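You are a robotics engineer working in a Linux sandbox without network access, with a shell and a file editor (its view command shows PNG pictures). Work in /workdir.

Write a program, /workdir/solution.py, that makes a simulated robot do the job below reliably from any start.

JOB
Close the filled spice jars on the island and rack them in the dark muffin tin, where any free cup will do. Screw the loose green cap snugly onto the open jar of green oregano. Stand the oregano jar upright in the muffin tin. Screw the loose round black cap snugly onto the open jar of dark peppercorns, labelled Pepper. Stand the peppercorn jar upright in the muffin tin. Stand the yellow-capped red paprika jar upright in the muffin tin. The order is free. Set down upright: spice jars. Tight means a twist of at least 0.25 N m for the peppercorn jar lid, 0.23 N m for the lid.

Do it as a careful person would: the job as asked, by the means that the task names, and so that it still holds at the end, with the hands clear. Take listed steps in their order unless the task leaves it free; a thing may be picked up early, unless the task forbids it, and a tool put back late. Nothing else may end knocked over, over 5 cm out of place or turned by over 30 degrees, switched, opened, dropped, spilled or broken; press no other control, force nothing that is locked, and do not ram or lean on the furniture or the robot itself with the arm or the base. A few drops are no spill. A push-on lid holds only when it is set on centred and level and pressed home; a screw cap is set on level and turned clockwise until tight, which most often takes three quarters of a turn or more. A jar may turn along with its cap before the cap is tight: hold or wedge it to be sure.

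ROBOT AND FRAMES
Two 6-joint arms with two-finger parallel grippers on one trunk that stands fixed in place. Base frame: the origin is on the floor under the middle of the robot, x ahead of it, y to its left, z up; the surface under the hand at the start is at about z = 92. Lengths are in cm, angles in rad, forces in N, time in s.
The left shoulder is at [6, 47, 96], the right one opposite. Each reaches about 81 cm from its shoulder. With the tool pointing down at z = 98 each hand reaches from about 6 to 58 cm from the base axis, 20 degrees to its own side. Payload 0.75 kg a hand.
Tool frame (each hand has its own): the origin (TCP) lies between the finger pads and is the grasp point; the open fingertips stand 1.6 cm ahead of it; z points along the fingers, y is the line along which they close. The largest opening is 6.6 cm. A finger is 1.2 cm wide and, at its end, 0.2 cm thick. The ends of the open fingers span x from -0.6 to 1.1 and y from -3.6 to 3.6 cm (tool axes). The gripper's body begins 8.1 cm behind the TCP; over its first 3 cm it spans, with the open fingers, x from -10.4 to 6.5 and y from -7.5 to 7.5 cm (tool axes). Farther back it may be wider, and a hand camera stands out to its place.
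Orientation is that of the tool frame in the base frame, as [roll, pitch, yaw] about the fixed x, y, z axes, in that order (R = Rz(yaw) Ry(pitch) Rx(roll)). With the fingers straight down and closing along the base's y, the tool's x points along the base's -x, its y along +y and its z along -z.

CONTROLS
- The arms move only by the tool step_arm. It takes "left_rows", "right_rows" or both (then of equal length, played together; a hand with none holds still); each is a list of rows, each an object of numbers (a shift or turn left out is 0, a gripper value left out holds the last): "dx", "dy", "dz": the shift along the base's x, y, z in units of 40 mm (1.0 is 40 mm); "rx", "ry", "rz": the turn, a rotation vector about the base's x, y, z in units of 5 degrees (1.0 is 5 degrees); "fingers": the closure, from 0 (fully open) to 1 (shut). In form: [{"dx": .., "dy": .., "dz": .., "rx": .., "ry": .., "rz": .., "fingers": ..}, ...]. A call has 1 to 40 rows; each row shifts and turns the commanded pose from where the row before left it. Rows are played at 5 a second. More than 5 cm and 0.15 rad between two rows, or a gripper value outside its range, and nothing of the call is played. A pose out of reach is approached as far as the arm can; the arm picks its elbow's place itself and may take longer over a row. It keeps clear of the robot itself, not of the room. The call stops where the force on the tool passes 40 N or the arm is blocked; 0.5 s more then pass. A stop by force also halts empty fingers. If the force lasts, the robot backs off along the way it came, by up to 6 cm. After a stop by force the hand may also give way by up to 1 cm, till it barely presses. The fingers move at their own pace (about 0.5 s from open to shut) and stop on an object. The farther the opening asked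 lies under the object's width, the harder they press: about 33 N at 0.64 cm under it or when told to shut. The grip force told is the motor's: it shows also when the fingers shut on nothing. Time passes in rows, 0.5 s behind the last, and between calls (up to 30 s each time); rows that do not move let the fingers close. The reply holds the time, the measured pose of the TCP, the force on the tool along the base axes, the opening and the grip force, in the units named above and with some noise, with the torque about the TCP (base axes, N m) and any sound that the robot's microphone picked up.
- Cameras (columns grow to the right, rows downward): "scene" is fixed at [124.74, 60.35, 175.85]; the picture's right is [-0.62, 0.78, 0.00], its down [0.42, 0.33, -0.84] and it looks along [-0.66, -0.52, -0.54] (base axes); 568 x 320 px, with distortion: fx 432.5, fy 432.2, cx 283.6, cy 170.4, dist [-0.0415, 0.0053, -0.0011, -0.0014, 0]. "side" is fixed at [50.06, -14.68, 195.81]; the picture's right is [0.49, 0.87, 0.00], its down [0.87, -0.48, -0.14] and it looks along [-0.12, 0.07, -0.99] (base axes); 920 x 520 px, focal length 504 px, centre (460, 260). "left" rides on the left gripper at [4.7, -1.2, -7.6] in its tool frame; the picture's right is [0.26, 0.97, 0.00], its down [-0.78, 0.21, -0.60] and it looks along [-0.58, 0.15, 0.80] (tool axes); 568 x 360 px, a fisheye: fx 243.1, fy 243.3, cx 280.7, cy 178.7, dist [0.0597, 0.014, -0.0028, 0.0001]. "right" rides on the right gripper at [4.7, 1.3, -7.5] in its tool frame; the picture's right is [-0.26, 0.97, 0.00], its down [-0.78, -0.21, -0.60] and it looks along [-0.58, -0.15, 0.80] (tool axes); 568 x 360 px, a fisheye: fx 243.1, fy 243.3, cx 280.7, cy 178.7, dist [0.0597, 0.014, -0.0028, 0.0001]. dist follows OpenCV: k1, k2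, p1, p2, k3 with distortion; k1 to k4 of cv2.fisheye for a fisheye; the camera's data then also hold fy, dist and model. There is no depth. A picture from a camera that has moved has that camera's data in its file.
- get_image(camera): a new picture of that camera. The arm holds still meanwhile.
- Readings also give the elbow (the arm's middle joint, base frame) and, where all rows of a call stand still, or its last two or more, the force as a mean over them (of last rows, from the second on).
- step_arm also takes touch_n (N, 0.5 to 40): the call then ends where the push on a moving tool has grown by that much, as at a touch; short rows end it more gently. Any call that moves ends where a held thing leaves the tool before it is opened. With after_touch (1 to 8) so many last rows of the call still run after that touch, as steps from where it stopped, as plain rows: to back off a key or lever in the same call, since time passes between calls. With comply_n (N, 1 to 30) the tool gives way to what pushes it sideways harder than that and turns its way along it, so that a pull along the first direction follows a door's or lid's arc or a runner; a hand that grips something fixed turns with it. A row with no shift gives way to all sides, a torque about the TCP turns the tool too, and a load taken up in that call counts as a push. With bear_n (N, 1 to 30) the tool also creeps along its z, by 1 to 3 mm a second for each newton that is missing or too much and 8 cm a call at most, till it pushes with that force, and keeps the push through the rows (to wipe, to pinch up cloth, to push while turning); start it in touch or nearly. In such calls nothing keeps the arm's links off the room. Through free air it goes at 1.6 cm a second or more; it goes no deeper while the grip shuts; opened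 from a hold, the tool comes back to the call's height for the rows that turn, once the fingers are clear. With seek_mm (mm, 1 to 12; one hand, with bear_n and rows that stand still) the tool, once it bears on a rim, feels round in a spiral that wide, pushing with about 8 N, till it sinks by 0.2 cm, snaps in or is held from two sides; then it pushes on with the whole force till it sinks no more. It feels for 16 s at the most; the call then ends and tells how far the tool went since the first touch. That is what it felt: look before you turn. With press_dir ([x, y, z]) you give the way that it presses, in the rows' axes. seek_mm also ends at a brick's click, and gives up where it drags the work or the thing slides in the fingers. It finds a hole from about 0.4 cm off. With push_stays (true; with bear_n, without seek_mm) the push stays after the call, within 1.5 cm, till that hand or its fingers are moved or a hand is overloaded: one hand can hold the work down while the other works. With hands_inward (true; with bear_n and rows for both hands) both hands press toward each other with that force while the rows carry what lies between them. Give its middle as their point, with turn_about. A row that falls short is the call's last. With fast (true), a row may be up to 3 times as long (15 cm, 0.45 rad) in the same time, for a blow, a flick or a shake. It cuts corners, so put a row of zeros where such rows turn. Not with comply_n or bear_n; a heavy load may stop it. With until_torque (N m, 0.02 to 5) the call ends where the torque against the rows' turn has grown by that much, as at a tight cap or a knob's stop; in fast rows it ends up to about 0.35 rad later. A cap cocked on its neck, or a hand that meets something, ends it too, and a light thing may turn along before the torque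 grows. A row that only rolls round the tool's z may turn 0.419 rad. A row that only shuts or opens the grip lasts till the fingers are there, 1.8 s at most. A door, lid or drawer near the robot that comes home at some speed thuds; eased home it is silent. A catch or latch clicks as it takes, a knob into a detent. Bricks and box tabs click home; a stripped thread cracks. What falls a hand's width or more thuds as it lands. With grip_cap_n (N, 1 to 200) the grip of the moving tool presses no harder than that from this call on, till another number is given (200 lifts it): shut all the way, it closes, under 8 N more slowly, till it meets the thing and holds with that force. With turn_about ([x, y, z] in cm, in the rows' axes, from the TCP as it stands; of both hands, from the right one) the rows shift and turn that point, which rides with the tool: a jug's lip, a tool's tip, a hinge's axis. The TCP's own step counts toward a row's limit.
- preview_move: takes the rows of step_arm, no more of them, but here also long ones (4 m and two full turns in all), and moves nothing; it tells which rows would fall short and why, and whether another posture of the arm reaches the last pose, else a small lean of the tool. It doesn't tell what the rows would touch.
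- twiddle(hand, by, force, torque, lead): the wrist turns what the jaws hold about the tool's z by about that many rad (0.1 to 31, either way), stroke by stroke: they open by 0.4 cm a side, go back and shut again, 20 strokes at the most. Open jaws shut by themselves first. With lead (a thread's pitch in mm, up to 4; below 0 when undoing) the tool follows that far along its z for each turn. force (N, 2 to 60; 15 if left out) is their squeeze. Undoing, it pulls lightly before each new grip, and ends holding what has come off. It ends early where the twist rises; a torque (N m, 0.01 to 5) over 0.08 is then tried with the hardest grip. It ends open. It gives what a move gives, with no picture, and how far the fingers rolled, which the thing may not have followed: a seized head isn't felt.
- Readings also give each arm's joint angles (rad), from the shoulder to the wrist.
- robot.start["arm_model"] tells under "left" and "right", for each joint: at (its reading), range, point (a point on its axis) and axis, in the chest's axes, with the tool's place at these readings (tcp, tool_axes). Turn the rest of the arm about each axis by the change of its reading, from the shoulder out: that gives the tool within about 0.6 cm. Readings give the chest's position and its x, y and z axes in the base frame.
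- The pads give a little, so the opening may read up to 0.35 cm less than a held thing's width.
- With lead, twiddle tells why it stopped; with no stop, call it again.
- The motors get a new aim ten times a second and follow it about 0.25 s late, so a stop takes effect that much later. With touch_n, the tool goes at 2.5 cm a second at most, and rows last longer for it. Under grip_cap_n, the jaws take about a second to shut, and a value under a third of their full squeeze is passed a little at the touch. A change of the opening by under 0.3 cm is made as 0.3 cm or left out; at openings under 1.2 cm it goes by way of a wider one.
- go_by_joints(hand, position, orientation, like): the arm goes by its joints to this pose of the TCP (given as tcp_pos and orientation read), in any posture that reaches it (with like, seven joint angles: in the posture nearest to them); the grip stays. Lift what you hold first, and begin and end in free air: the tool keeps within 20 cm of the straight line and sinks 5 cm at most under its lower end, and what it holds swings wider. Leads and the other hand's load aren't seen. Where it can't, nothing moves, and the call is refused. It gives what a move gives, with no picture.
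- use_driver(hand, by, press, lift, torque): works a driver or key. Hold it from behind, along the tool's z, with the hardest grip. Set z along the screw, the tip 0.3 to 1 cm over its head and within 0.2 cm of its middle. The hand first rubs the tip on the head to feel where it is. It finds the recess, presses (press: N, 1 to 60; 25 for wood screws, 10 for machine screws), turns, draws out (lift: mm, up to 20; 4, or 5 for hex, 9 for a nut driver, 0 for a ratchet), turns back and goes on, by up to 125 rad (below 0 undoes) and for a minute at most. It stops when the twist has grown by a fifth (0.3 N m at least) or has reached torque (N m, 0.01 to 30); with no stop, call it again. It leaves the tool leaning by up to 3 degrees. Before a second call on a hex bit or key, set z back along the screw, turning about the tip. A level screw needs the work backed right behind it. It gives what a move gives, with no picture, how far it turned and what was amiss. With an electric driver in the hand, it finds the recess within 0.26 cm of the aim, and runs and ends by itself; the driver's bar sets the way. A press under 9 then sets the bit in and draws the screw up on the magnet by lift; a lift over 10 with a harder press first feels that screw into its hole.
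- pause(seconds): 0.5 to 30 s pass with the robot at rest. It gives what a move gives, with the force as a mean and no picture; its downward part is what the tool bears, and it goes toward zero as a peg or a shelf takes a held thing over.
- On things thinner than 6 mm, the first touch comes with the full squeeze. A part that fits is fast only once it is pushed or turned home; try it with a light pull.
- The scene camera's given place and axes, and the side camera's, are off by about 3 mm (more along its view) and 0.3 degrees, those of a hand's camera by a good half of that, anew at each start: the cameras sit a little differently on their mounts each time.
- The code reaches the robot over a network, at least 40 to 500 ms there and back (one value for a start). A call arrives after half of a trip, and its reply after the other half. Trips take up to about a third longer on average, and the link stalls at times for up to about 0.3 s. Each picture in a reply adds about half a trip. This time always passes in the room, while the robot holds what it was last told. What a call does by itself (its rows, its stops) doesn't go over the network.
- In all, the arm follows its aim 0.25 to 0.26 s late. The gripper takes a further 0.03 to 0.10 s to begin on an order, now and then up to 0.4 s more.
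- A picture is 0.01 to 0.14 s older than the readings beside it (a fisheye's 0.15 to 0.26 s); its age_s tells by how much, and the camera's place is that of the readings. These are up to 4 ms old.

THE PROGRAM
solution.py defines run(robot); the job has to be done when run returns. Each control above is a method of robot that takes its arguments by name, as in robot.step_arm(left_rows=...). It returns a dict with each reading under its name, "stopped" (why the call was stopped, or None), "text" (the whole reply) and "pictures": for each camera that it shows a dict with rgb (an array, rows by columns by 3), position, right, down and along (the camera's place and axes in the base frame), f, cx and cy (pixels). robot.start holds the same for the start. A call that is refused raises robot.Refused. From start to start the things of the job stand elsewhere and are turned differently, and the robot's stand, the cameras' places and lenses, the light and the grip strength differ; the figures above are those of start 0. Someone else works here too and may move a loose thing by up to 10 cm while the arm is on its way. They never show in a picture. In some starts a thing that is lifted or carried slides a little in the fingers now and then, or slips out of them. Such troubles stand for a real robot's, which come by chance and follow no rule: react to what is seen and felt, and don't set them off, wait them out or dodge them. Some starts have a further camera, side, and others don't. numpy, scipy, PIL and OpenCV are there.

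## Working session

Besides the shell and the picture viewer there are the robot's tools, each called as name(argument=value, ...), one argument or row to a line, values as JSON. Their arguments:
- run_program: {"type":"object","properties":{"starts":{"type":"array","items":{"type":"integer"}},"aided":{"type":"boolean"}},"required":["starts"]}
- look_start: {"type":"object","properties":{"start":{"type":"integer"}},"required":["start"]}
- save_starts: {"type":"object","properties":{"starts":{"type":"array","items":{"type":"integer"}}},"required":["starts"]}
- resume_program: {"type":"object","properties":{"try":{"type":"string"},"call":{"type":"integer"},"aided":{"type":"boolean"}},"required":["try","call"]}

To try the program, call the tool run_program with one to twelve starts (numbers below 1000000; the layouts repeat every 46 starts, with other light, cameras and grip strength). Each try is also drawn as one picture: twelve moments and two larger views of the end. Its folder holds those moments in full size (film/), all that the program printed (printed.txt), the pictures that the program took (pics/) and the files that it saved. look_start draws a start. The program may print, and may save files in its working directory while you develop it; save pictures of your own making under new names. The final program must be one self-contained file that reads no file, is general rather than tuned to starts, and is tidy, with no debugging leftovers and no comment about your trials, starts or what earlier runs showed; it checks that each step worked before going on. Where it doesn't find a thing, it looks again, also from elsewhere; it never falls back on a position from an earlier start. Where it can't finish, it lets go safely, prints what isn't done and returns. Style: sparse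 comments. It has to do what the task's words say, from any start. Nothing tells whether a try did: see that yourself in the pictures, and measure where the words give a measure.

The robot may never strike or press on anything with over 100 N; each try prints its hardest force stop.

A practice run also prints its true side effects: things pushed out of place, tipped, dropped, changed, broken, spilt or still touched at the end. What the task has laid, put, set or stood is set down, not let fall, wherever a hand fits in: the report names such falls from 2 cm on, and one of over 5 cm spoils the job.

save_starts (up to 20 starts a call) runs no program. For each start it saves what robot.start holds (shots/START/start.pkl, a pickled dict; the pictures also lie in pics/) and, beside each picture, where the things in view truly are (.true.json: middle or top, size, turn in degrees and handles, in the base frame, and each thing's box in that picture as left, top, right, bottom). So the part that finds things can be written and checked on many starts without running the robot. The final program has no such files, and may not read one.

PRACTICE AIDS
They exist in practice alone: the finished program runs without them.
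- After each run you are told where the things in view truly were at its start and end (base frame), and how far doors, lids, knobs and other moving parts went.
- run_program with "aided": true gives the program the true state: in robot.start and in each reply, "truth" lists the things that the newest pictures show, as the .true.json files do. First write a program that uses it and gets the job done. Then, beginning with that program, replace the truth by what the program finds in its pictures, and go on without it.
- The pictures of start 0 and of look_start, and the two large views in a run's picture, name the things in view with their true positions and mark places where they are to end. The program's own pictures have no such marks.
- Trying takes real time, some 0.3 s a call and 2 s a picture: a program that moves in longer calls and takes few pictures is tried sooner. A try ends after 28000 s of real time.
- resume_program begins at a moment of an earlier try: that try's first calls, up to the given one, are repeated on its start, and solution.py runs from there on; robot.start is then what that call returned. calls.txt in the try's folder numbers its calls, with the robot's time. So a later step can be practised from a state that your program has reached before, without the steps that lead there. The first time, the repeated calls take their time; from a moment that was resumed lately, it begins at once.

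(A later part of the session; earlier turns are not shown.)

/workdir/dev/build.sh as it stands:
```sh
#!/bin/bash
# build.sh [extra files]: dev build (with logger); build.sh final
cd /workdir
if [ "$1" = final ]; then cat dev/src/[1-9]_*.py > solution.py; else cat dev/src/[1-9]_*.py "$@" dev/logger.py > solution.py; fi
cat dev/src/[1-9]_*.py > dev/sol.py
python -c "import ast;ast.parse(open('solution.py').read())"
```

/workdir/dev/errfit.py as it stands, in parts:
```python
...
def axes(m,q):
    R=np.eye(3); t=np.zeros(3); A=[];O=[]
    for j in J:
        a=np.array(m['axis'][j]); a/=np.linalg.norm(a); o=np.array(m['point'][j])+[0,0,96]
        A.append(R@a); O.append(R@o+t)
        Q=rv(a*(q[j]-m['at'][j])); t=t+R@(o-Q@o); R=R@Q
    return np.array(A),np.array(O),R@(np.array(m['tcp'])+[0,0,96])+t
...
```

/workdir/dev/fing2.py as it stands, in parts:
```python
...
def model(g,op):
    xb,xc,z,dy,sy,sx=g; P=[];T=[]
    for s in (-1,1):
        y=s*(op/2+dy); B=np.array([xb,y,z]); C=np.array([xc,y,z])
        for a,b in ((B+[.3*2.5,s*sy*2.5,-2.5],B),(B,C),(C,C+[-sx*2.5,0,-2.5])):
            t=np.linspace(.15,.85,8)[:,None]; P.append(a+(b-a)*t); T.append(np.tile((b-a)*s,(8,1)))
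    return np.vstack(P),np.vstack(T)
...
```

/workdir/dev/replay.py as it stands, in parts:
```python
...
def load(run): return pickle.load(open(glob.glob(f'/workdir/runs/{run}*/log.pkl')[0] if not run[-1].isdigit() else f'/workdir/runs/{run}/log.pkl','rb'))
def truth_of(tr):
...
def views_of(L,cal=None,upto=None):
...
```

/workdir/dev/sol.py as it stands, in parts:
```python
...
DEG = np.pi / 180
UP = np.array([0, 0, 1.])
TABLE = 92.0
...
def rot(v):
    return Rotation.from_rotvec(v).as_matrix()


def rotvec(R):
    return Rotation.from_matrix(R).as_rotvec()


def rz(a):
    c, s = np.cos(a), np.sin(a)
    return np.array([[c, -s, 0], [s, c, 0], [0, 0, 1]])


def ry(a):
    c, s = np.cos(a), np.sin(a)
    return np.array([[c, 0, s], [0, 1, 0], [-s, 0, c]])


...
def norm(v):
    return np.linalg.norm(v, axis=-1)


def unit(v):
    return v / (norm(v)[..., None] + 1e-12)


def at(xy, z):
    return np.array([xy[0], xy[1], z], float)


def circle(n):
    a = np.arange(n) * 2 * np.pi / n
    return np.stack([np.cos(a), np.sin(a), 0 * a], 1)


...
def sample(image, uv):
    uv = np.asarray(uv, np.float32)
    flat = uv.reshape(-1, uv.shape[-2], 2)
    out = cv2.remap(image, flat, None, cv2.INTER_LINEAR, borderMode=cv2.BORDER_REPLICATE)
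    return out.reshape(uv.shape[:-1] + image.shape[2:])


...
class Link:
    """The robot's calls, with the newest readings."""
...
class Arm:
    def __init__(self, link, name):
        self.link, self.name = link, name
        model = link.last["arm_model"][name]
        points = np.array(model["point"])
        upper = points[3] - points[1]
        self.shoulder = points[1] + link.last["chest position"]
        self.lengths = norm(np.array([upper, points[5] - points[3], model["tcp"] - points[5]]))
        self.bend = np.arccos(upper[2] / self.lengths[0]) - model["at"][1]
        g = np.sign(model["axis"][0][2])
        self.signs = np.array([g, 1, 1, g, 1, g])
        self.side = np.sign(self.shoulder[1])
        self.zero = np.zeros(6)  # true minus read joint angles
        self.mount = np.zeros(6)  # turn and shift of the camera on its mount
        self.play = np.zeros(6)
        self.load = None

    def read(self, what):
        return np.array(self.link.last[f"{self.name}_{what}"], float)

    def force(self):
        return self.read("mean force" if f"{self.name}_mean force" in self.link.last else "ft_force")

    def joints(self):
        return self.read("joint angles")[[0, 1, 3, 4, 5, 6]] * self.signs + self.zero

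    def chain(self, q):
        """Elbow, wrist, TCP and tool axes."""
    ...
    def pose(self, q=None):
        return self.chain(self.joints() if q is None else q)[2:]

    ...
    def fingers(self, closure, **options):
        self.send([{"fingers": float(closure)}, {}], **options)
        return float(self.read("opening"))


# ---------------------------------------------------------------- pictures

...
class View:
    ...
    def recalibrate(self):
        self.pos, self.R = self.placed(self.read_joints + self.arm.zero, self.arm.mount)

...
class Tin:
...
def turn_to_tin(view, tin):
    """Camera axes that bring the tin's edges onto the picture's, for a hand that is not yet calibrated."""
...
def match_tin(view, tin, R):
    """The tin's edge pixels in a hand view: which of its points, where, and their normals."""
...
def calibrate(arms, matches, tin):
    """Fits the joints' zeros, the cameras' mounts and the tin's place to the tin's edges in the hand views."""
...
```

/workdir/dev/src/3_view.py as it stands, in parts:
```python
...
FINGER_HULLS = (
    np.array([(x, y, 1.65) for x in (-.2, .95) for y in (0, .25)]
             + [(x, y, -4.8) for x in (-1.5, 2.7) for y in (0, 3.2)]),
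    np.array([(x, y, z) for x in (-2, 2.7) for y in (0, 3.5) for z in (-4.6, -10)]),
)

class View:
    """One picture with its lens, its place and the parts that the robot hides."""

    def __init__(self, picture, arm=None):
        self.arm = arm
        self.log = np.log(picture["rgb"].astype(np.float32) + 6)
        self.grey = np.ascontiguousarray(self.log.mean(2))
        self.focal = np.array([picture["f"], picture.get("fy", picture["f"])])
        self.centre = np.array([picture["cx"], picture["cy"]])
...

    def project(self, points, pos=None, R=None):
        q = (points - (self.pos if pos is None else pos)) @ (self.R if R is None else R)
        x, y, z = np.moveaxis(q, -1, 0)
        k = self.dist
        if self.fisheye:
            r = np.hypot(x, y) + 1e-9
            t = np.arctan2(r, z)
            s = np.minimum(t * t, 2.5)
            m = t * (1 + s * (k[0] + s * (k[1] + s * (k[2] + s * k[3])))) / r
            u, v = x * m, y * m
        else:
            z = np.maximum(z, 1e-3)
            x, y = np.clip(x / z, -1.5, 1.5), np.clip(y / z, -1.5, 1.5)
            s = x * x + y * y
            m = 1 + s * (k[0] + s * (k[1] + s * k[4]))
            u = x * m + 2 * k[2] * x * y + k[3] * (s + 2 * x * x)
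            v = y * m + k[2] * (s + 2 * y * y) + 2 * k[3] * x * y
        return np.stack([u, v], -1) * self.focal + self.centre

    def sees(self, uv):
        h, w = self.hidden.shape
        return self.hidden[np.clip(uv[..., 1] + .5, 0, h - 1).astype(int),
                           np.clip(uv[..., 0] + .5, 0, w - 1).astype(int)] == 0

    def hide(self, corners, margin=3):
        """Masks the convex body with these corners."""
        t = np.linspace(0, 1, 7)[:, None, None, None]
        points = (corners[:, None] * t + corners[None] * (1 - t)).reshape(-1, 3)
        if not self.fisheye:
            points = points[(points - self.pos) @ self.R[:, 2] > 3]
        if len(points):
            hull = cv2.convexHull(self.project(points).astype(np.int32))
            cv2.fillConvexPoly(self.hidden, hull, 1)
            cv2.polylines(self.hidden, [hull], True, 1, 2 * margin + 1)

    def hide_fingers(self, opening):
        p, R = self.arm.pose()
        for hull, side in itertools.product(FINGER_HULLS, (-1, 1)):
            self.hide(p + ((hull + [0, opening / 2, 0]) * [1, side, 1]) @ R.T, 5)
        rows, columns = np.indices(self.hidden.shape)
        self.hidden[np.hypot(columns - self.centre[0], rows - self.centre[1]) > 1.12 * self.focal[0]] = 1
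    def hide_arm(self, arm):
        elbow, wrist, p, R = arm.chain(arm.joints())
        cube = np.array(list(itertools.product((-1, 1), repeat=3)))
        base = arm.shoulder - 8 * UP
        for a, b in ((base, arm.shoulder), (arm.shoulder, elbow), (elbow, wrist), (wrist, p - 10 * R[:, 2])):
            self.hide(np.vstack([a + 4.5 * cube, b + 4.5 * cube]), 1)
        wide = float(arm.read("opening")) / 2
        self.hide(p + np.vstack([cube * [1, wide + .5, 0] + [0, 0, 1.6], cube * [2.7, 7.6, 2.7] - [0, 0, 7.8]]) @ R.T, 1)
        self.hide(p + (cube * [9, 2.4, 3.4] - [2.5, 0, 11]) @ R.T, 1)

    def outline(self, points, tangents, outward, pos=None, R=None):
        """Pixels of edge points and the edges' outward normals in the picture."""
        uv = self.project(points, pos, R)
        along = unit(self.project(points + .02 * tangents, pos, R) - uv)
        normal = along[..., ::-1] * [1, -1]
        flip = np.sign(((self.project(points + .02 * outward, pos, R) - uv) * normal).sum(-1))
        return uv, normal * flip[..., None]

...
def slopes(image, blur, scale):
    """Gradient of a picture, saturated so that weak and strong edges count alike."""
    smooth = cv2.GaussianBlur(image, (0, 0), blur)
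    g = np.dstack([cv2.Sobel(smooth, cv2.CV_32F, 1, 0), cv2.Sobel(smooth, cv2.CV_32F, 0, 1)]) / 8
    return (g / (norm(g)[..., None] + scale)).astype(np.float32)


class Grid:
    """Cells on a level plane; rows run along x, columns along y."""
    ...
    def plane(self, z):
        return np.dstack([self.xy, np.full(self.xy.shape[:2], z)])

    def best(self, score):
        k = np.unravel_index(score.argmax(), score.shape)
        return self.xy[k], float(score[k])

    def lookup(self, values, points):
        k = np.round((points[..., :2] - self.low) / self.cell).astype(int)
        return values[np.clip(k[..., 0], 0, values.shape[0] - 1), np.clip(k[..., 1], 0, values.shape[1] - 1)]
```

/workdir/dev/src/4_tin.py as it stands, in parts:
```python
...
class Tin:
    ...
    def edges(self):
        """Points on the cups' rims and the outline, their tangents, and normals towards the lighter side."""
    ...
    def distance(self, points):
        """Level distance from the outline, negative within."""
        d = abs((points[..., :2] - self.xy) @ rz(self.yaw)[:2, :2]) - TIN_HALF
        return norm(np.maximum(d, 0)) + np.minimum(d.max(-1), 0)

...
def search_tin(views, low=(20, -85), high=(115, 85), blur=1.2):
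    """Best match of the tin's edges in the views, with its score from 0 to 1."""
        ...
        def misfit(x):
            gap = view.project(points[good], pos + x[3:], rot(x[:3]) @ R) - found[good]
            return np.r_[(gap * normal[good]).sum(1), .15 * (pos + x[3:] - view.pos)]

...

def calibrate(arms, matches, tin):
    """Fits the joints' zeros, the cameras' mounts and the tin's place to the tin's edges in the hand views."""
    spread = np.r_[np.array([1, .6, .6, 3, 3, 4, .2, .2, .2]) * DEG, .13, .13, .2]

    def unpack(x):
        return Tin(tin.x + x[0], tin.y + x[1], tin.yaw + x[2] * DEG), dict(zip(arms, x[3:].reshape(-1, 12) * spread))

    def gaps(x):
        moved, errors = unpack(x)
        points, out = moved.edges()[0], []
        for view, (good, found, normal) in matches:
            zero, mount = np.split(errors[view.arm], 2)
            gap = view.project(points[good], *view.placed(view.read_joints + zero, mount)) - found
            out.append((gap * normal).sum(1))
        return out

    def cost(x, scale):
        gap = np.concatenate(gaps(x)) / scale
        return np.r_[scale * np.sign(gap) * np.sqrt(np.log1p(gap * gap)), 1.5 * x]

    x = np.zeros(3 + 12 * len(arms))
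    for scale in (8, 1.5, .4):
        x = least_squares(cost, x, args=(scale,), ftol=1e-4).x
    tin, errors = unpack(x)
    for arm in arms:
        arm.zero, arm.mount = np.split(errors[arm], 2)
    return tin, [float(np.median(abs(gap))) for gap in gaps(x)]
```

```bash
cd /workdir; cat > dev/t_cmd.py <<'E'
from replay import *
L=load(sys.argv[1]); h=sys.argv[2]; a,b=int(sys.argv[3]),int(sys.argv[4])
p=np.array(L[0][2][h+'_tcp_pos'],float); R=Rotation.from_euler('xyz',L[0][2][h+'_orientation']).as_matrix()
for i,(n,k,r) in enumerate(L):
    rows=k.get(h+'_rows',[])
    for w in rows:
        p=p+4*np.array([w.get(x,0) for x in('dx','dy','dz')]); R=rot(5*DEG*np.array([w.get(x,0) for x in('rx','ry','rz')]))@R
    if h+'_tcp_pos' in r and a<=i<=b:
        m=np.array(r[h+'_tcp_pos']); M=Rotation.from_euler('xyz',r[h+'_orientation']).as_matrix()
        if 'measured one' in r['text']: p,R=m.copy(),M
        print(i,n[:4],len(rows),'t%.1f'%r['clock'],m,'cmd-m',p-m,(rotvec(R@M.T)/DEG).round(1),'F',np.round(r[h+'_ft_force']),'q',np.array(r[h+'_joint angles'])[[0,1,3,4,5,6]])
E
python dev/t_cmd.py 012_start22 right 19 36;  python dev/t_cmd.py 012_start39 left 0 19
```

```text
20 step 0 t38.2 [ 19.75 -57.67 116.44] cmd-m [-0.21  0.22 -0.05] [-0.1 -0.1  0.3] F [ 2. -1.  2.] q [-0.66 -0.55  1.72  0.    1.96 -0.22]
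21 step 28 t44.6 [ 38.97  -1.78 109.98] cmd-m [-0.03  0.14  0.53] [ 0.5 -0.4  0.3] F [-13. -20. -12.] q [ 0.97  0.39  0.98 -0.1   1.27  0.19]
22 paus 0 t45.8 [ 38.98  -1.62 110.01] cmd-m [-0.04 -0.02  0.5 ] [ 0.4 -0.3  0.2] F [-12. -19. -12.] q [ 0.98  0.4   0.97 -0.1   1.27  0.19]
24 step 5 t48.3 [ 50.25  -4.48 115.85] cmd-m [-0.48 -0.6   3.13] [ 2.1 -2.1  0.1] F [8. 9. 0.] q [ 0.74  0.4   0.91  0.07  0.97 -0.06]
25 paus 0 t49.5 [ 50.3   -4.48 116.  ] cmd-m [-0.53 -0.6   2.98] [ 1.8 -2.   0. ] F [ 3.  4. -4.] q [ 0.74  0.4   0.91  0.07  0.97 -0.06]
27 step 13 t53.6 [ 39.52 -12.42 118.76] cmd-m [-0.67 -0.55  1.9 ] [ 2.4 -1.4  0. ] F [ -2.  -3. -11.] q [0.8  0.36 0.66 0.01 1.79 1.39]
28 paus 0 t54.8 [ 39.49 -12.49 118.88] cmd-m [-0.64 -0.48  1.78] [ 2.4 -1.4  0.2] F [ -2.  -2. -11.] q [0.8  0.36 0.66 0.01 1.8  1.39]
30 step 13 t57.9 [ 38.37 -30.83 124.36] cmd-m [ -8.68 -12.91   4.32] [-2.3  7.9 24.8] F [20. 10. 21.] q [0.43 0.19 0.66 0.08 2.19 0.59]
31 paus 0 t59.0 [ 38.36 -30.84 124.36] cmd-m [ -8.67 -12.9    4.32] [-2.3  7.8 24.8] F [19.  9. 20.] q [0.43 0.19 0.66 0.08 2.19 0.59]
33 step 21 t64.8 [ 36.61 -11.53 116.62] cmd-m [ -7.61 -12.29   3.16] [-11.2 -15.3  18.7] F [-1. -3.  2.] q [ 0.83  0.24  0.92  0.07  1.66 -1.38]
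34 paus 0 t66.0 [ 36.61 -11.5  116.46] cmd-m [ -7.61 -12.32   3.32] [-11.  -15.3  18.6] F [-4. -5. -1.] q [ 0.83  0.25  0.92  0.07  1.66 -1.38]
36 step 26 t72.7 [ 22.62 -61.72 121.65] cmd-m [ -8.23 -12.05   3.65] [ 3.1  9.7 23.2] F [ 9. -8. 13.] q [-0.73 -0.26  1.3   0.01  2.19 -0.34]
0 star 0 t0.0 [ 30.06  46.95 115.81] cmd-m [0. 0. 0.] [0. 0. 0.] F [-1.  1. -0.] q [ 0.   -0.34  1.58  0.    1.9   0.  ]
1 step 6 t1.9 [ 19.9   57.65 116.46] cmd-m [-0.23 -0.11 -0.13] [-0.1  0.1  0.2] F [7. 4. 8.] q [-0.66 -0.55  1.72  0.    1.96 -0.22]
2 step 0 t3.8 [ 19.8   57.71 116.41] cmd-m [-0.13 -0.17 -0.08] [-0.1  0.1  0.1] F [5. 3. 6.] q [-0.66 -0.55  1.72  0.    1.96 -0.22]
5 step 28 t11.4 [ 39.19   2.08 109.73] cmd-m [ 0.06 -0.21  0.69] [-0.9 -0.5  0.1] F [-11.  16.  -8.] q [ 0.97  0.39  0.98 -0.09  1.27  0.18]
6 paus 0 t12.6 [ 39.21   2.02 109.77] cmd-m [ 0.04 -0.15  0.65] [-0.8 -0.4  0.1] F [-10.  16.  -7.] q [ 0.97  0.39  0.98 -0.09  1.27  0.18]
8 step 6 t15.2 [ 50.58   4.   119.33] cmd-m [-0.15  0.36  1.75] [-1.5 -1.4  0. ] F [-10.   7.  -9.] q [0.76 0.39 0.87 0.03 0.92 0.02]
9 paus 0 t16.4 [ 50.6    4.01 119.44] cmd-m [-0.17  0.35  1.64] [-1.4 -1.3  0. ] F [-8.  7. -8.] q [0.76 0.39 0.87 0.03 0.91 0.02]
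11 step 13 t20.5 [ 41.12  11.37 118.43] cmd-m [-0.72  0.61  2.  ] [-1.3 -2.2 -0.1] F [ 2. -2. -6.] q [ 0.77  0.35  0.72  0.05  1.67 -1.34]
12 paus 0 t21.6 [ 41.09  11.4  118.49] cmd-m [-0.69  0.58  1.94] [-1.2 -2.1 -0.2] F [ 4. -2. -5.] q [ 0.78  0.35  0.72  0.04  1.67 -1.34]
14 step 18 t25.7 [ 37.84  35.1  125.93] cmd-m [-6.4   8.49  2.61] [ 1.4  7.  33.9] F [14. -6. 18.] q [ 0.35  0.12  0.7   0.02  2.19 -0.45]
15 paus 0 t26.9 [ 37.82  35.14 125.92] cmd-m [-6.38  8.45  2.62] [ 1.3  6.9 33.8] F [14. -6. 14.] q [ 0.35  0.11  0.7   0.02  2.19 -0.45]
17 step 14 t31.1 [ 37.79   9.74 116.09] cmd-m [-5.54  7.9   1.97] [-14.9  15.3  27.2] F [ 1. -1.  7.] q [ 0.88  0.24  0.96 -0.04  1.53  1.54]
18 paus 0 t32.3 [ 37.75   9.63 115.95] cmd-m [-5.5   8.01  2.11] [-15.   15.2  27.1] F [-1.  2.  3.] q [ 0.89  0.25  0.96 -0.04  1.53  1.54]
```

```bash
cd /workdir; python - <<'E'
p='dev/src/2_arm.py'; s=open(p).read()
s=s.replace('''np.arccos(upper[2] / self.lengths[0]) - model["at"][1]''','''np.arctan2(upper @ np.cross(model["axis"][1], UP), upper[2]) - model["at"][1]''')
open(p,'w').write(s)
E
dev/build.sh dev/x_survey.py
cat > dev/t_cal.py <<'E'
from replay import *
import sol
data={}
for run in sys.argv[1:]:
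    L=load(run); T=truth_of(L[0][2]['truth']); arms,V=views_of(L); t=T['tin']; tin0=tin=Tin(*t['centre'][:2],t['yaw']*DEG); A=list(arms.values())
    H=[v for v in V.values() if v.arm]
    M=[(v,match_tin(v,tin,turn_to_tin(v,tin))) for v in H]; tin,e=calibrate(A,[m for m in M if m[1]],tin)
    [v.recalibrate() for v in H]
    M=[(v,match_tin(v,tin,v.R)) for v in H]; M=[m for m in M if m[1]]; tin,e=calibrate(A,M,tin)
    print(run,[a.bend.round(3) for a in A],tin.xy-tin0.xy,'%.2f'%((tin.yaw-tin0.yaw)/DEG),np.array(e))
    for a in A: print('  ',a.zero/DEG,a.mount[:3]/DEG,a.mount[3:])
    data[run]=(A,M,tin0,tin)
    for a in A: a.link=None
pickle.dump(data,open('/tmp/cal.pkl','wb'))
E
python dev/t_cal.py 012_start0 012_start21 012_start39 012_start31 012_start22 011_start3
```

```text
012_start0 [np.float64(0.196), np.float64(0.196)] [-0.04  0.36] -0.14 [0.23 0.24 0.21 0.23 0.23 0.18 0.23 0.26 0.21 0.22]
   [-0.43  0.13 -0.23  1.77  0.54  0.63] [-0.22 -0.13 -0.  ] [-0.07  0.04 -0.02]
   [-0.42 -0.32  0.44  2.   -0.56  0.12] [ 0.1  -0.15 -0.  ] [ 0.01  0.03 -0.35]
012_start21 [np.float64(0.196), np.float64(0.196)] [ 0.71 -0.44] -0.46 [0.26 0.27 0.22 0.24 0.27 0.27 0.21 0.21 0.25]
   [ 0.3  -0.33 -0.06 -1.55 -2.07  3.58] [0.07 0.21 0.02] [ 0.27 -0.14 -0.34]
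   [-0.74 -0.32  0.17  0.69  0.69  0.9 ] [0.14 0.05 0.01] [ 0.16 -0.   -0.04]
012_start39 [np.float64(0.196), np.float64(0.196)] [-0.11  0.09] 0.05 [0.29 0.29 0.28 0.4  0.28 0.25 0.24 0.28 0.25]
   [-0.23 -0.15 -0.24  1.02  1.02  2.62] [ 0.27 -0.06  0.02] [ 0.05 -0.06 -0.16]
   [-1.12 -0.23  0.15  3.13  0.3  -1.18] [-0.11  0.06 -0.02] [ 0.13  0.1  -0.29]
012_start31 [np.float64(0.196), np.float64(0.196)] [ 0.82 -1.02] -1.04 [0.27 0.19 0.24 0.22 0.29 0.34 0.31 0.31 0.31]
   [-2.56  0.21 -0.61  4.31 -3.56  8.13] [0.02 0.05 0.04] [ 0.02 -0.12 -0.05]
   [-1.12  0.05 -0.05  0.28  1.89 -0.5 ] [-0.05 -0.18 -0.03] [-0.01  0.13 -0.02]
012_start22 [np.float64(0.196), np.float64(0.196)] [0.08 1.33] 1.26 [0.22 0.23 0.28 0.25 0.25 0.25 0.31 0.3  0.25 0.27]
   [-0.51 -0.24  0.27  4.12  0.87 -1.24] [0.14 0.05 0.04] [ 0.05 -0.21 -0.5 ]
   [ 2.39  0.42  0.01 -2.97 -5.05  1.94] [-0.1  -0.1   0.01] [-0.03 -0.01  0.  ]
011_start3 [np.float64(0.196), np.float64(0.196)] [-0.24  0.43] 0.68 [0.24 0.21 0.26 0.28 0.26 0.24 0.25 0.25 0.25]
   [-0.82 -0.03  0.15  3.02  0.98  3.04] [-0.16  0.06 -0.01] [-0.07  0.1  -0.19]
   [ 0.75  0.52 -0.47 -1.45  1.03 -0.6 ] [-0.03 -0.05  0.01] [-0.08 -0.06  0.21]
```

```bash
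cd /workdir; cat > dev/t_ext.py <<'E'
from replay import *
data=pickle.load(open('/tmp/cal.pkl','rb'))
base=np.r_[np.array([1,.6,.6,3,3,4,.2,.2,.2])*DEG,.13,.13,.2]
def placed(v,e):
    a=v.arm; q=v.read_joints+e[:6]; el,w,p,R=a.chain(q); ac=rz(q[0])[:,1]
    com=[(a.shoulder+el)/2,(el+w)/2,(w+p)/2]; ms=[.8,.9,1.0]; g=lambda o,ax,k:sum(m*np.cross(c-o,[0,0,-1])@ax for c,m in list(zip(com,ms))[k:])/40
    F=rz(q[0])@ry(q[1]+q[2])
    q=q+np.r_[0,e[18]*g(a.shoulder,ac,0),e[19]*g(el,ac,1),e[20]*g(w,F[:,2],2)*4,e[20]*g(w,(F@rz(q[3]))[:,1],2)*4,0]+e[23:29]*(v.read_joints-[0,0,1.2,0,1.2,0])
    L0=a.lengths; a.lengths=L0+e[15:18]; pos,R=v.placed(q,e[6:12]); a.lengths=L0
    T=rot([e[21],e[22],0]); return T@(pos-a.shoulder)+a.shoulder+e[12:15],T@R
for name,ext in (('none',{}),('base',{12:.4,13:.4,14:.3}),('len',{15:.2,16:.2,17:.2}),('sag',{18:DEG,19:DEG,20:DEG}),('tilt',{21:.3*DEG,22:.3*DEG}),('gain',{k:.005 for k in range(23,29)})):
  print(name)
  for run,(A,M,tin0,tin) in data.items():
    sp=np.r_[base,np.zeros(17)]
    for k,s in ext.items(): sp[k]=s
    idx=np.nonzero(sp)[0]; n=len(idx)
    def errs(x):
        E=np.zeros((2,29)); E[:,idx]=x[3:].reshape(2,n)*sp[idx]; return E
    def cost(x):
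        P=Tin(tin0.x+x[0],tin0.y+x[1],tin0.yaw+x[2]*DEG).edges()[0]; E=errs(x)
        g=np.concatenate([((v.project(P[gd],*placed(v,E[A.index(v.arm)]))-f)*nm).sum(1) for v,(gd,f,nm) in M])/.4
        return np.r_[.4*np.sign(g)*np.sqrt(np.log1p(g*g)),1.*x]
    x=np.r_[tin.xy-tin0.xy,(tin.yaw-tin0.yaw)/DEG,np.concatenate([np.r_[np.r_[a.zero,a.mount]/base,np.zeros(n-12)] for a in A])]
    r=least_squares(cost,x,ftol=1e-4); E=errs(r.x)[:,list(ext)]
    print('  ',run[4:],'%.0f'%r.cost,r.x[:3],*(E if name in('base','len') else E/DEG))
E
python dev/t_ext.py
```

```text
none
   start0 126 [-0.04  0.37 -0.13] [] []
   start21 121 [ 0.7  -0.45 -0.46] [] []
   start39 117 [-0.11  0.07  0.03] [] []
   start31 137 [ 0.8  -1.06 -1.07] [] []
   start22 134 [0.08 1.33 1.25] [] []
   start3 98 [-0.2   0.4   0.66] [] []
base
   start0 124 [ 0.01  0.36 -0.12] [-0.05  0.02  0.36] [ 0.05 -0.08  0.12]
   start21 121 [ 0.54 -0.29 -0.36] [-0.17  0.08  0.  ] [ 0.08 -0.03 -0.05]
   start39 115 [-0.08  0.13  0.17] [-0.08  0.14  0.07] [ 0.09 -0.16  0.14]
   start31 134 [ 0.6  -0.49 -0.66] [-0.47  0.08  0.23] [ 0.37 -0.01 -0.04]
   start22 130 [0.26 0.83 0.91] [ 0.26 -0.2   0.31] [-0.3   0.07  0.02]
   start3 95 [-0.11  0.22  0.52] [ 0.05 -0.14  0.49] [-0.03  0.1  -0.12]
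len
   start0 123 [0.01 0.58 0.02] [ 0.16 -0.1   0.02] [ 0.02  0.12 -0.18]
   start21 119 [ 0.84 -0.59 -0.61] [ 0.11  0.1  -0.14] [-0.05 -0.07 -0.05]
   start39 115 [-0.1   0.22  0.13] [ 0.   -0.14 -0.09] [ 0.14  0.04 -0.14]
   start31 135 [ 0.69 -0.96 -1.01] [ 0.17 -0.15 -0.  ] [ 0.05 -0.07 -0.02]
   start22 130 [0.22 1.22 1.17] [ 0.13  0.12 -0.24] [-0.04  0.09  0.01]
   start3 93 [-0.02  0.01  0.41] [ 0.31  0.16 -0.05] [-0.08 -0.04  0.1 ]
sag
   start0 122 [-0.04  0.51 -0.07] [ 0.11  0.41 -0.27] [-0.07  0.19 -0.07]
   start21 120 [ 0.74 -0.47 -0.48] [-0.03 -0.2   0.13] [-0.31  0.32  0.03]
   start39 115 [-0.15  0.11  0.12] [-0.19 -0.18  0.4 ] [0.07 0.08 0.12]
   start31 132 [ 0.7  -0.84 -1.  ] [ 0.15 -0.09 -0.12] [-0.04 -0.46  0.18]
   start22 132 [0.15 1.32 1.3 ] [-0.02  0.17  0.04] [ 0.15  0.29 -0.4 ]
   start3 95 [-0.21  0.42  0.65] [-0.01  0.3  -0.33] [-0.05 -0.28 -0.03]
tilt
   start0 123 [-0.03  0.35 -0.14] [ 0.14 -0.27] [ 0.08 -0.16]
   start21 121 [ 0.7  -0.44 -0.46] [-0.03 -0.05] [0.14 0.03]
   start39 114 [-0.13  0.13  0.1 ] [-0.22  0.16] [ 0.14 -0.03]
   start31 134 [ 0.79 -1.09 -1.11] [ 0.19 -0.04] [0.19 0.21]
   start22 128 [0.13 1.39 1.37] [-0.05 -0.2 ] [-0.39 -0.25]
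   start3 94 [-0.26  0.44  0.66] [ 0.26 -0.17] [0.04 0.2 ]
gain
   start0 120 [-0.03  0.47 -0.1 ] [-0.01  0.39  0.22 -0.02  0.03 -0.02] [ 0.13 -0.01  0.06 -0.02  0.01 -0.05]
   start21 119 [ 0.7  -0.32 -0.39] [ 0.16  0.15  0.14 -0.02  0.02  0.01] [-0.09 -0.05 -0.04 -0.02 -0.04 -0.05]
   start39 113 [-0.26  0.17  0.15] [ 0.3  -0.05 -0.22  0.02 -0.05  0.01] [ 0.21  0.12  0.04  0.01 -0.08 -0.03]
   start31 131 [ 0.61 -0.8  -0.98] [ 0.1   0.36  0.08 -0.08  0.09  0.04] [-0.   -0.01 -0.21 -0.01  0.06 -0.04]
   start22 131 [0.22 1.32 1.27] [ 0.02  0.16  0.17  0.03 -0.09 -0.04] [-0.12  0.12  0.14  0.03 -0.04 -0.03]
   start3 94 [-0.19  0.33  0.61] [ 0.01  0.2   0.21 -0.04  0.12 -0.02] [ 0.02 -0.12 -0.06  0.04  0.08  0.05]
```

```bash
cd /workdir; python - <<'E'
p='dev/src/3_view.py'; s=open(p).read()
a=s.index('class View:'); b=s.index('    def project(')
s=s[:a]+'''class Camera:
    """A camera and its errors: six joint zeros if it rides on an arm, then a turn and a shift on its mount."""

    def __init__(self, name, arm=None):
        self.name, self.arm = name, arm
        self.errors = np.zeros(12)
        self.spread = (np.r_[np.array([1.7, .5, .5, 3, 3, 4, .2, .2, .2]) * DEG, .13, .13, .22] if arm
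                       else np.r_[np.zeros(6), np.full(3, .3 * DEG), np.full(3, .35)])


class View:
    """One picture with its lens, its place and the parts that the robot hides."""

    def __init__(self, picture, camera):
        self.camera, arm = camera, camera.arm
        self.log = np.log(picture["rgb"].astype(np.float32) + 6)
        self.grey = np.ascontiguousarray(self.log.mean(2))
        self.colours = None
        self.focal = np.array([picture["f"], picture.get("fy", picture["f"])])
        self.centre = np.array([picture["cx"], picture["cy"]])
        self.fisheye = picture.get("model") == "fisheye"
        self.dist = np.array(picture.get("dist", [0] * 5), float)
        u, _, v = np.linalg.svd(np.column_stack([picture["right"], picture["down"], picture["along"]]))
        self.joints = arm.joints() - arm.zero if arm else np.zeros(6)
        p, R = self.carrier(self.joints)
        self.mount = (picture["position"] - p) @ R, R.T @ u @ v
        self.recalibrate()
        self.hidden = np.ones(self.grey.shape, np.uint8)
        self.hidden[3:-3, 3:-3] = 0
        if arm:
            self.hide_fingers(arm)

    def carrier(self, q):
        return self.camera.arm.pose(q) if self.camera.arm else (np.zeros(3), np.eye(3))

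    def placed(self, errors, q=None):
        p, R = self.carrier(self.joints + errors[:6] if q is None else q)
        return p + R @ (self.mount[0] + errors[9:]), R @ rot(errors[6:9]) @ self.mount[1]

    def recalibrate(self):
        self.pos, self.R = self.placed(self.camera.errors)

'''+s[b:]
s=s.replace('''    def hide(self, corners, margin=3):
        """Masks the convex body with these corners."""
        t = np.linspace(0, 1, 7)[:, None, None, None]
        points = (corners[:, None] * t + corners[None] * (1 - t)).reshape(-1, 3)
        if not self.fisheye:
            points = points[(points - self.pos) @ self.R[:, 2] > 3]
        if len(points):
            hull = cv2.convexHull(self.project(points).astype(np.int32))
            cv2.fillConvexPoly(self.hidden, hull, 1)
            cv2.polylines(self.hidden, [hull], True, 1, 2 * margin + 1)

    def hide_fingers(self, opening):
        p, R = self.arm.pose()
        for hull, side in itertools.product(FINGER_HULLS, (-1, 1)):
            self.hide(p + ((hull + [0, opening / 2, 0]) * [1, side, 1]) @ R.T, 5)
''','''    def hide(self, corners, margin=1, mask=None):
        """Masks the convex body with these corners."""
        mask = self.hidden if mask is None else mask
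        t = np.linspace(0, 1, 7)[:, None, None, None]
        points = (corners[:, None] * t + corners[None] * (1 - t)).reshape(-1, 3)
        points = points[unit(points - self.pos) @ self.R[:, 2] > .1]
        if len(points):
            hull = cv2.convexHull(self.project(points).astype(np.int32))
            cv2.fillConvexPoly(mask, hull, 1)
            cv2.polylines(mask, [hull], True, 1, 2 * margin + 1)

    def hide_fingers(self, arm):
        p, R = arm.pose()
        for hull, side in itertools.product(FINGER_HULLS, (-1, 1)):
            self.hide(p + ((hull + [0, arm.opening() / 2, 0]) * [1, side, 1]) @ R.T, 5)
''')
s=s.replace('float(arm.read("opening")) / 2','arm.opening() / 2').replace('b + 4.5 * cube]), 1)','b + 4.5 * cube]))').replace('@ R.T, 1)','@ R.T)')
s=s.replace('''    def sees(self, uv):
        h, w = self.hidden.shape
        return self.hidden[np.clip(uv[..., 1] + .5, 0, h - 1).astype(int),
                           np.clip(uv[..., 0] + .5, 0, w - 1).astype(int)] == 0
''','''    def sees(self, uv, mask=None):
        mask = self.hidden if mask is None else mask
        pixel = np.clip(uv + .5, 0, np.array(mask.shape[::-1]) - 1).astype(int)
        return mask[pixel[..., 1], pixel[..., 0]] == 0
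''')
open(p,'w').write(s)
p='dev/src/2_arm.py'; s=open(p).read()
s=s.replace('''        self.mount = np.zeros(6)  # turn and shift of the camera on its mount
''','')
s=s.replace('''    def force(self):''','''    def opening(self):
        return float(self.read("opening"))

    def force(self):''').replace('''        return float(self.read("opening"))


$''','')
s=s[:s.rindex('float(self.read("opening"))')]+'self.opening()\n\n\n'
open(p,'w').write(s)
p='dev/src/4_tin.py'; s=open(p).read()
s=s[:s.index('def calibrate')]+'''def calibrate(matches, tin):
    """Fits the cameras' errors and the tin's place to the tin's edges. Returns the tin and each view's misfit."""
    cameras = list(dict.fromkeys(view.camera for view, _ in matches))

    def unpack(x):
        errors = {camera: part * camera.spread for camera, part in zip(cameras, x[3:].reshape(-1, 12))}
        return Tin(tin.x + x[0], tin.y + x[1], tin.yaw + x[2] * DEG), errors

    def gaps(x):
        moved, errors = unpack(x)
        points = moved.edges()[0]
        return [((view.project(points[good], *view.placed(errors[view.camera])) - found) * normal).sum(1)
                for view, (good, found, normal) in matches]

    def cost(x, scale):
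        gap = np.concatenate(gaps(x)) / scale
        return np.r_[scale * np.sign(gap) * np.sqrt(np.log1p(gap * gap)), x[:3] / 2, 1.5 * x[3:]]

    x = np.zeros(3 + 12 * len(cameras))
    for scale in (8, 1.5, .4):
        x = least_squares(cost, x, args=(scale,), ftol=1e-4).x
    fitted, errors = unpack(x)
    for camera in cameras:
        camera.errors = errors[camera]
        if camera.arm:
            camera.arm.zero = camera.errors[:6]
    return fitted, [float(np.median(abs(gap))) for gap in gaps(x)]


'''
open(p,'w').write(s)
E
cat > dev/src/5_things.py <<'E'
# ---------------------------------------------------------------- jars and caps

FAR, ALL, NEAR = -1, 0, 1
CAP_RADIUS = 1.95
# Mixes of log RGB that are low on a thing of that colour and high around it.
CHANNELS = {"green": (1, -1, 0), "yellow": (0, -1, 1), "dark": (.33, .34, .33), "glass": (.3, .2, .5)}


@dataclass(frozen=True)
class Shape:
    """Edges of a round thing: rings (radius, height, which half, lighter side) and flanks (radius, from, to)."""
    channel: str
    rings: tuple
    flanks: tuple

    def edges(self, foot, axes, eye):
        """Points, tangents and outward directions as seen from the eye."""
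        local = (eye - foot) @ axes
        gap, parts = norm(local[:2]), []
        for radius, height, half, sign in self.rings:
            out = circle(36)
            out = out[half * (out @ local - radius) >= 0]
            parts.append((out * radius + height * UP, np.cross(UP, out), sign * out))
        for (radius, low, high), side in itertools.product(self.flanks, (-1, 1)):
            if gap > 1.5 * radius:
                out = rz(np.arctan2(local[1], local[0]) + side * np.arccos(radius / gap))[:, 0]
                heights = np.arange(low, high, .35)[:, None]
                parts.append((out * radius + heights * UP, UP + 0 * heights, out + 0 * heights))
        points, tangents, outward = (np.vstack(part) @ axes.T for part in zip(*parts))
        return foot + points, tangents, outward


def cap_shape(colour, low, high):
    return Shape(colour, ((CAP_RADIUS, high - .1, FAR, 1), (CAP_RADIUS, low, NEAR, 1)), ((CAP_RADIUS, low + .2, high - .2),))


@dataclass(eq=False)
class Thing:
    name: str
    radius: float
    height: float
    shape: Shape
    marks: tuple  # colours along its axis: (colour, height)
    xy: np.ndarray = None
    base: float = TABLE

    def foot(self):
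        return at(self.xy, self.base)

    def corners(self):
        ring = 1.1 * self.radius * circle(8)
        return self.foot() + np.vstack([ring, ring + self.height * UP])


@dataclass(eq=False)
class Jar(Thing):
    cap: Thing = None
    capped: bool = False
    tight: bool = False
    racked: bool = False


def make_things():
    green = Thing("green cap", CAP_RADIUS, 1.8, cap_shape("green", 0, 1.8), (("green", 1.2),))
    black = Thing("black cap", CAP_RADIUS, 2.2, cap_shape("dark", 0, 2.2), (("dark", 1.4),))
    oregano = Jar("oregano jar", 2.15, 10.0,
                  Shape("glass", ((1.7, 10, FAR, 1), (2.1, .1, NEAR, 1)), ((1.75, 8.4, 9.8), (2.15, .5, 7.4))),
                  (("olive", 5), ("olive", 6.2)), cap=green)
    pepper = Jar("peppercorn jar", 2.3, 12.3,
                 Shape("dark", ((2.0, 10, ALL, 1), (1.7, 10, ALL, -1)), ((1.95, 6, 7.3),)),
                 (("dark", 6.5), ("dark", 7.5)), cap=black)
    paprika = Jar("paprika jar", 2.15, 10.3, cap_shape("yellow", 8.5, 10.3), (("yellow", 9.7), ("warm", 7)),
                  capped=True, tight=True)
    return [paprika, oregano, pepper], [green, black]


def ramp(x, low, high):
    return np.clip((x - low) / (high - low), 0, 1)


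def classify(view, counter_points):
    """Soft colour classes of a picture, judged against the counter's own colour there."""
    uv = view.project(counter_points)
    seen = view.sees(uv)
    if seen.sum() < 20:
        return
    near = np.argsort(norm(counter_points[seen] - view.pos))[:max(200, seen.sum() // 2)]
    shades = sample(view.log, uv[seen][near])
    rel = cv2.GaussianBlur(view.log, (0, 0), .6) - np.median(shades[shades[:, 1] >= np.median(shades[:, 1])], 0)
    u, v, light = rel[..., 0] - rel[..., 1], rel[..., 2] - rel[..., 1], rel[..., 1]
    green, red = ramp(-u, .18, .33), ramp(u, .27, .45)
    yellow = ramp(-v, .4, .7) * ramp(u, .03, .1) * ramp(light, -.85, -.55)
    olive = ramp(-v, .1, .28) * ramp(-u, 0, .06) * (1 - green)
    view.colours = {"green": green, "yellow": yellow, "warm": np.maximum(red, yellow), "olive": olive,
                    "dark": ramp(-light, .6, 1) * (1 - red) * (1 - green) * (1 - olive),
                    "counter": ramp(light, -.6, -.35) * ramp(-abs(u), -.1, -.06) * ramp(-abs(v), -.3, -.2)}


def vote(views, thing, grid, tin, others):
    """For each cell, how well the views show the thing's colours there, and the weight of those that can tell."""
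    total, weight = 0, 0
    for view in views:
        if view.colours is None:
            continue
        for colour, height in thing.marks:
            mask = view.hidden.copy()
            for other in others:
                view.hide(other.corners(), 0, mask)
            if colour == "dark":
                view.hide(tin.corners(), 1, mask)
            points = grid.plane(thing.base + height)
            uv = view.project(points)
            seen = view.sees(uv, mask).astype(np.float32)
            shade = sample(view.colours[colour], uv)
            across = unit(np.cross(UP, points - view.pos))
            beside = [sample(view.colours[colour], view.project(points + side * 3.3 * across)) for side in (-1, 1)]
            inner = cv2.GaussianBlur(shade, (0, 0), .6 / grid.cell)
            w = cv2.erode(seen, np.ones((3, 3))) * np.minimum(1, 60 / norm(points - view.pos))
            total, weight = total + w * inner * (1 - np.minimum(*beside)), weight + w
    return total / (weight + .3), weight / len(thing.marks)


def fit_shape(view, shape, foot, axes=np.eye(3), ways=np.eye(3)[:2], reach=2.1):
    """Shifts the shape along the two ways onto the picture's edges. Returns its foot and the fit from 0 to 1."""
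    image = view.log @ np.array(CHANNELS[shape.channel], np.float32)
    pixel = norm(foot - view.pos) / view.focal[0]
    score = 0
    for span, step, blur in ((reach, .15, max(1.2, .1 / pixel)), (.3, .05, 1), (.06, .015, 1)):
        points, tangents, outward = shape.edges(foot, axes, view.pos)
        normal = view.outline(points, tangents, outward)[1]
        line = np.arange(-span, span + 1e-6, step)
        shifts = np.array(list(itertools.product(line, line))) @ ways
        uv = view.project(points + shifts[:, None])
        seen = view.sees(uv)
        rise = (sample(slopes(image, blur, .05 / blur), uv) * normal).sum(2) * seen
        scores = rise.sum(1) / np.maximum(seen.sum(1), .7 * len(points))
        foot, score = foot + shifts[scores.argmax()], float(scores.max())
    return foot, score


E
cat >> dev/src/6_world.py <<'E'
class Counter:
    """The counter top as the views show it: where it lies, and where it is bare."""

    def __init__(self, views, tin):
        self.grid = grid = Grid((12, -90), (100, 90), 1)
        points = grid.plane(TABLE)
        gap = tin.distance(points)
        total, weight = 0, 0
        for view in views:
            classify(view, points[(gap > 2) & (gap < 10)])
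            if view.colours:
                uv, ray = view.project(points), view.pos - points
                w = view.sees(uv) * unit(ray)[..., 2] ** 2 * np.minimum(1, 60 / norm(ray))
                total, weight = total + w * sample(view.colours["counter"], uv), weight + w
        bare = ndimage.binary_opening((total > .6 * weight) & (weight > .1), iterations=2)
        labels = ndimage.label(bare | (gap < 3))[0]
        self.bare = bare & (labels == grid.lookup(labels, tin.xy)) & (gap > 0)
        top = ndimage.binary_fill_holes(ndimage.binary_closing(self.bare | (gap < 3), iterations=5))
        self.inside = ndimage.distance_transform_edt(top)
        self.points = points[self.bare][::3]


E
cat > dev/replay.py <<'E'
import sys; sys.path.insert(0,'/workdir/dev')
from sol import *; import pickle, glob, os, time
np.set_printoptions(precision=2,suppress=True,linewidth=170)
def load(run): return pickle.load(open(f'/workdir/runs/{run}/log.pkl','rb'))
def truth_of(tr):
    o={}; jars=sorted([t for t in tr if t['name']=='spice jar'],key=lambda t:t['centre'][1])
    for t in tr:
        n=t['name']
        if n=='muffin tin': o['tin']=t
        elif n=='peppercorn jar': o['pep']=t
        elif n=='peppercorn jar lid': o['bla']=t
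        elif n=='lid': o['gre' if t['centre'][2]<96 else 'yel']=t
    if len(jars)==2: o['pap'],o['ore']=jars
    return o
def views_of(L,cal=None,upto=None):
    class R_: start=L[0][2]
    link=Link(R_); arms={n:Arm(link,n) for n in ('left','right')}; out={}
    cams={n:Camera(n,arms.get(n)) for n in L[0][2]['pictures']}
    for n,e in (cal or {}).items():
        cams[n].errors=e
        if n in arms: arms[n].zero=e[:6]
    for i,(n,k,r) in enumerate(L[:upto]):
        if 'left_tcp_pos' in r: link.last=r
        if i==0: continue
        for c,p in r['pictures'].items():
            v=View(p,cams[c]); v.rgb=p['rgb']; v.name=c; v.state=link.last; v.truth=r.get('truth')
            for a in arms.values():
                if a is not v.camera.arm: v.hide_arm(a)
            out[i]=v
    return arms,cams,out
def calibrated(run,n=12):
    L=load(run); f=f'/workdir/runs/{run}/cal.pkl'
    if not os.path.exists(f):
        arms,cams,V=views_of(L); H=list(V.values())[:n]; tin,_=search_tin([v for v in H if not v.camera.arm])
        M=[(v,match_tin(v,tin,turn_to_tin(v,tin) if v.camera.arm else v.R)) for v in H]; tin,e=calibrate([m for m in M if m[1]],tin)
        [v.recalibrate() for v in H]
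        M=[(v,match_tin(v,tin,v.R)) for v in H]; tin,e=calibrate([m for m in M if m[1]],tin); print(run,np.array(e))
        pickle.dump(({n:c.errors for n,c in cams.items()},(tin.x,tin.y,tin.yaw)),open(f,'wb'))
    cal,t=pickle.load(open(f,'rb'))
    return (L,Tin(*t))+views_of(L,cal)
E
cat > dev/t_det.py <<'E'
from replay import *
ims=[]
for run in sys.argv[1:]:
    L,tin,arms,cams,V=calibrated(run); T=truth_of(L[0][2]['truth']); views=[v for v in list(V.values())[:12] if v.name!='side']
    t0=time.time(); C=Counter(views,tin); jars,caps=make_things(); g=Grid((20,-80),(85,80),.6); found=[]; out=[]
    for th in jars[:2]+caps[:1]+jars[2:]+caps[1:]:
        sc,w=vote(views,th,g,tin,found); sc=sc*(g.lookup(C.inside,g.xy)>1.5)*(tin.distance(g.xy)>1.5)
        for o in found: sc[norm(g.xy-o.xy)<3.5]=0
        th.xy,s=g.best(sc); found.append(th); sc[norm(g.xy-th.xy)<6]=0; x2,s2=g.best(sc); tr=np.array(T[th.name[:3]]['centre'][:2])
        out.append('%s %.2f/%.2f e%.1f w%.1f'%(th.name[:3],s,s2,norm(th.xy-tr),g.lookup(w,th.xy)))
    print(run[4:],tin.xy-T['tin']['centre'][:2],*out,'%.1fs'%(time.time()-t0),sep=' | ')
    im=np.dstack([C.bare*255,(C.inside>0)*160,(C.inside>0)*0]).astype(np.uint8); ims.append(cv2.resize(im[::-1,::-1],None,fx=2.5,fy=2.5,interpolation=0))
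while len(ims)%3: ims.append(ims[0]*0)
cv2.imwrite('/tmp/m1.png',np.vstack([np.hstack(ims[i:i+3]) for i in range(0,len(ims),3)]))
E
dev/build.sh /tmp/x.py; rm -f /tmp/m1.png; python dev/t_det.py 012_start0 012_start21 012_start39 012_start31 012_start22 011_start3
```

```text
012_start0 [0.22 0.22 0.23 0.22 0.2  0.25 0.25 0.22 0.23 0.25 0.23 0.23]
start0 | [-0.05  0.31] | pap 0.84/0.36 e0.8 w4.4 | ore 0.12/0.05 e44.6 w3.4 | gre 0.74/0.00 e1.0 w2.4 | pep 0.86/0.81 e1.1 w1.4 | bla 0.82/0.73 e0.4 w1.4 | 0.9s
012_start21 [0.26 0.19 0.26 0.25 0.22 0.24 0.21 0.3  0.22 0.21 0.24]
start21 | [ 0.7  -0.28] | pap 0.92/0.13 e1.3 w2.3 | ore 0.00/0.00 e55.1 w3.3 | gre 0.00/0.00 e135.1 w0.0 | pep 0.83/0.68 e22.0 w1.0 | bla 0.62/0.58 e46.7 w4.3 | 0.9s
012_start39 [0.21 0.3  0.28 0.27 0.4  0.32 0.24 0.23 0.28 0.25]
start39 | [-0.1   0.09] | pap 0.92/0.45 e2.1 w2.1 | ore 0.84/0.06 e0.3 w2.5 | gre 0.91/0.00 e0.1 w3.5 | pep 0.76/0.76 e0.5 w2.8 | bla 0.92/0.85 e0.3 w3.5 | 0.9s
012_start31 [0.31 0.28 0.19 0.23 0.2  0.19 0.23 0.35 0.29 0.34 0.29]
start31 | [ 0.83 -0.85] | pap 0.86/0.21 e0.6 w4.4 | ore 0.04/0.03 e40.6 w4.9 | gre 0.00/0.00 e109.4 w0.0 | pep 0.80/0.76 e0.1 w2.4 | bla 0.84/0.49 e2.0 w3.3 | 1.0s
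012_start22 [0.26 0.2  0.24 0.21 0.23 0.25 0.22 0.23 0.28 0.33 0.24 0.25]
start22 | [0.03 1.14] | pap 0.96/0.38 e1.2 w5.0 | ore 0.06/0.05 e35.9 w4.0 | gre 0.00/0.00 e93.3 w0.0 | pep 0.89/0.81 e1.0 w4.0 | bla 0.87/0.65 e0.6 w2.0 | 0.9s
011_start3 [0.3  0.18 0.2  0.29 0.25 0.22 0.22 0.2  0.21 0.22 0.24]
start3 | [-0.15  0.26] | pap 0.96/0.15 e0.4 w4.8 | ore 0.91/0.06 e0.5 w2.8 | gre 0.40/0.00 e1.7 w1.8 | pep 0.85/0.74 e1.0 w3.0 | bla 0.78/0.71 e34.5 w3.6 | 1.0s
```

View /tmp/m1.png

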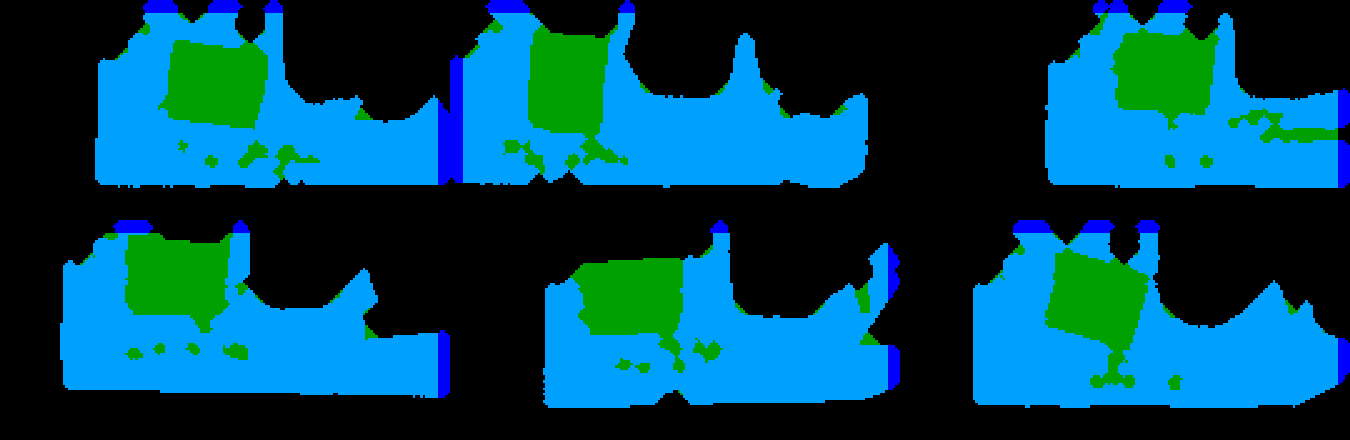

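```bash
cd /workdir; cat > dev/t_cls.py <<'E'
from replay import *
L,tin,arms,cams,V=calibrated(sys.argv[1]); views=list(V.values())[:12]; C=Counter(views,tin); ims=[]
for v in views:
    im=v.rgb[:,:,::-1]*.6
    if v.colours:
        for k,c in (('green',(0,255,0)),('olive',(255,255,0)),('yellow',(0,255,255)),('dark',(255,0,255))): a=v.colours[k][...,None]*.8; im=im*(1-a)+a*c
    im[v.hidden>0]*=.35
    ims.append(cv2.resize(im.astype(np.uint8),(400,254),interpolation=cv2.INTER_AREA))
cv2.imwrite('/tmp/m1.png',np.vstack([np.hstack(ims[i:i+4]) for i in range(0,12,4)]))
E
rm /tmp/m1.png; python dev/t_cls.py 012_start22
```

```text
(no output)
```

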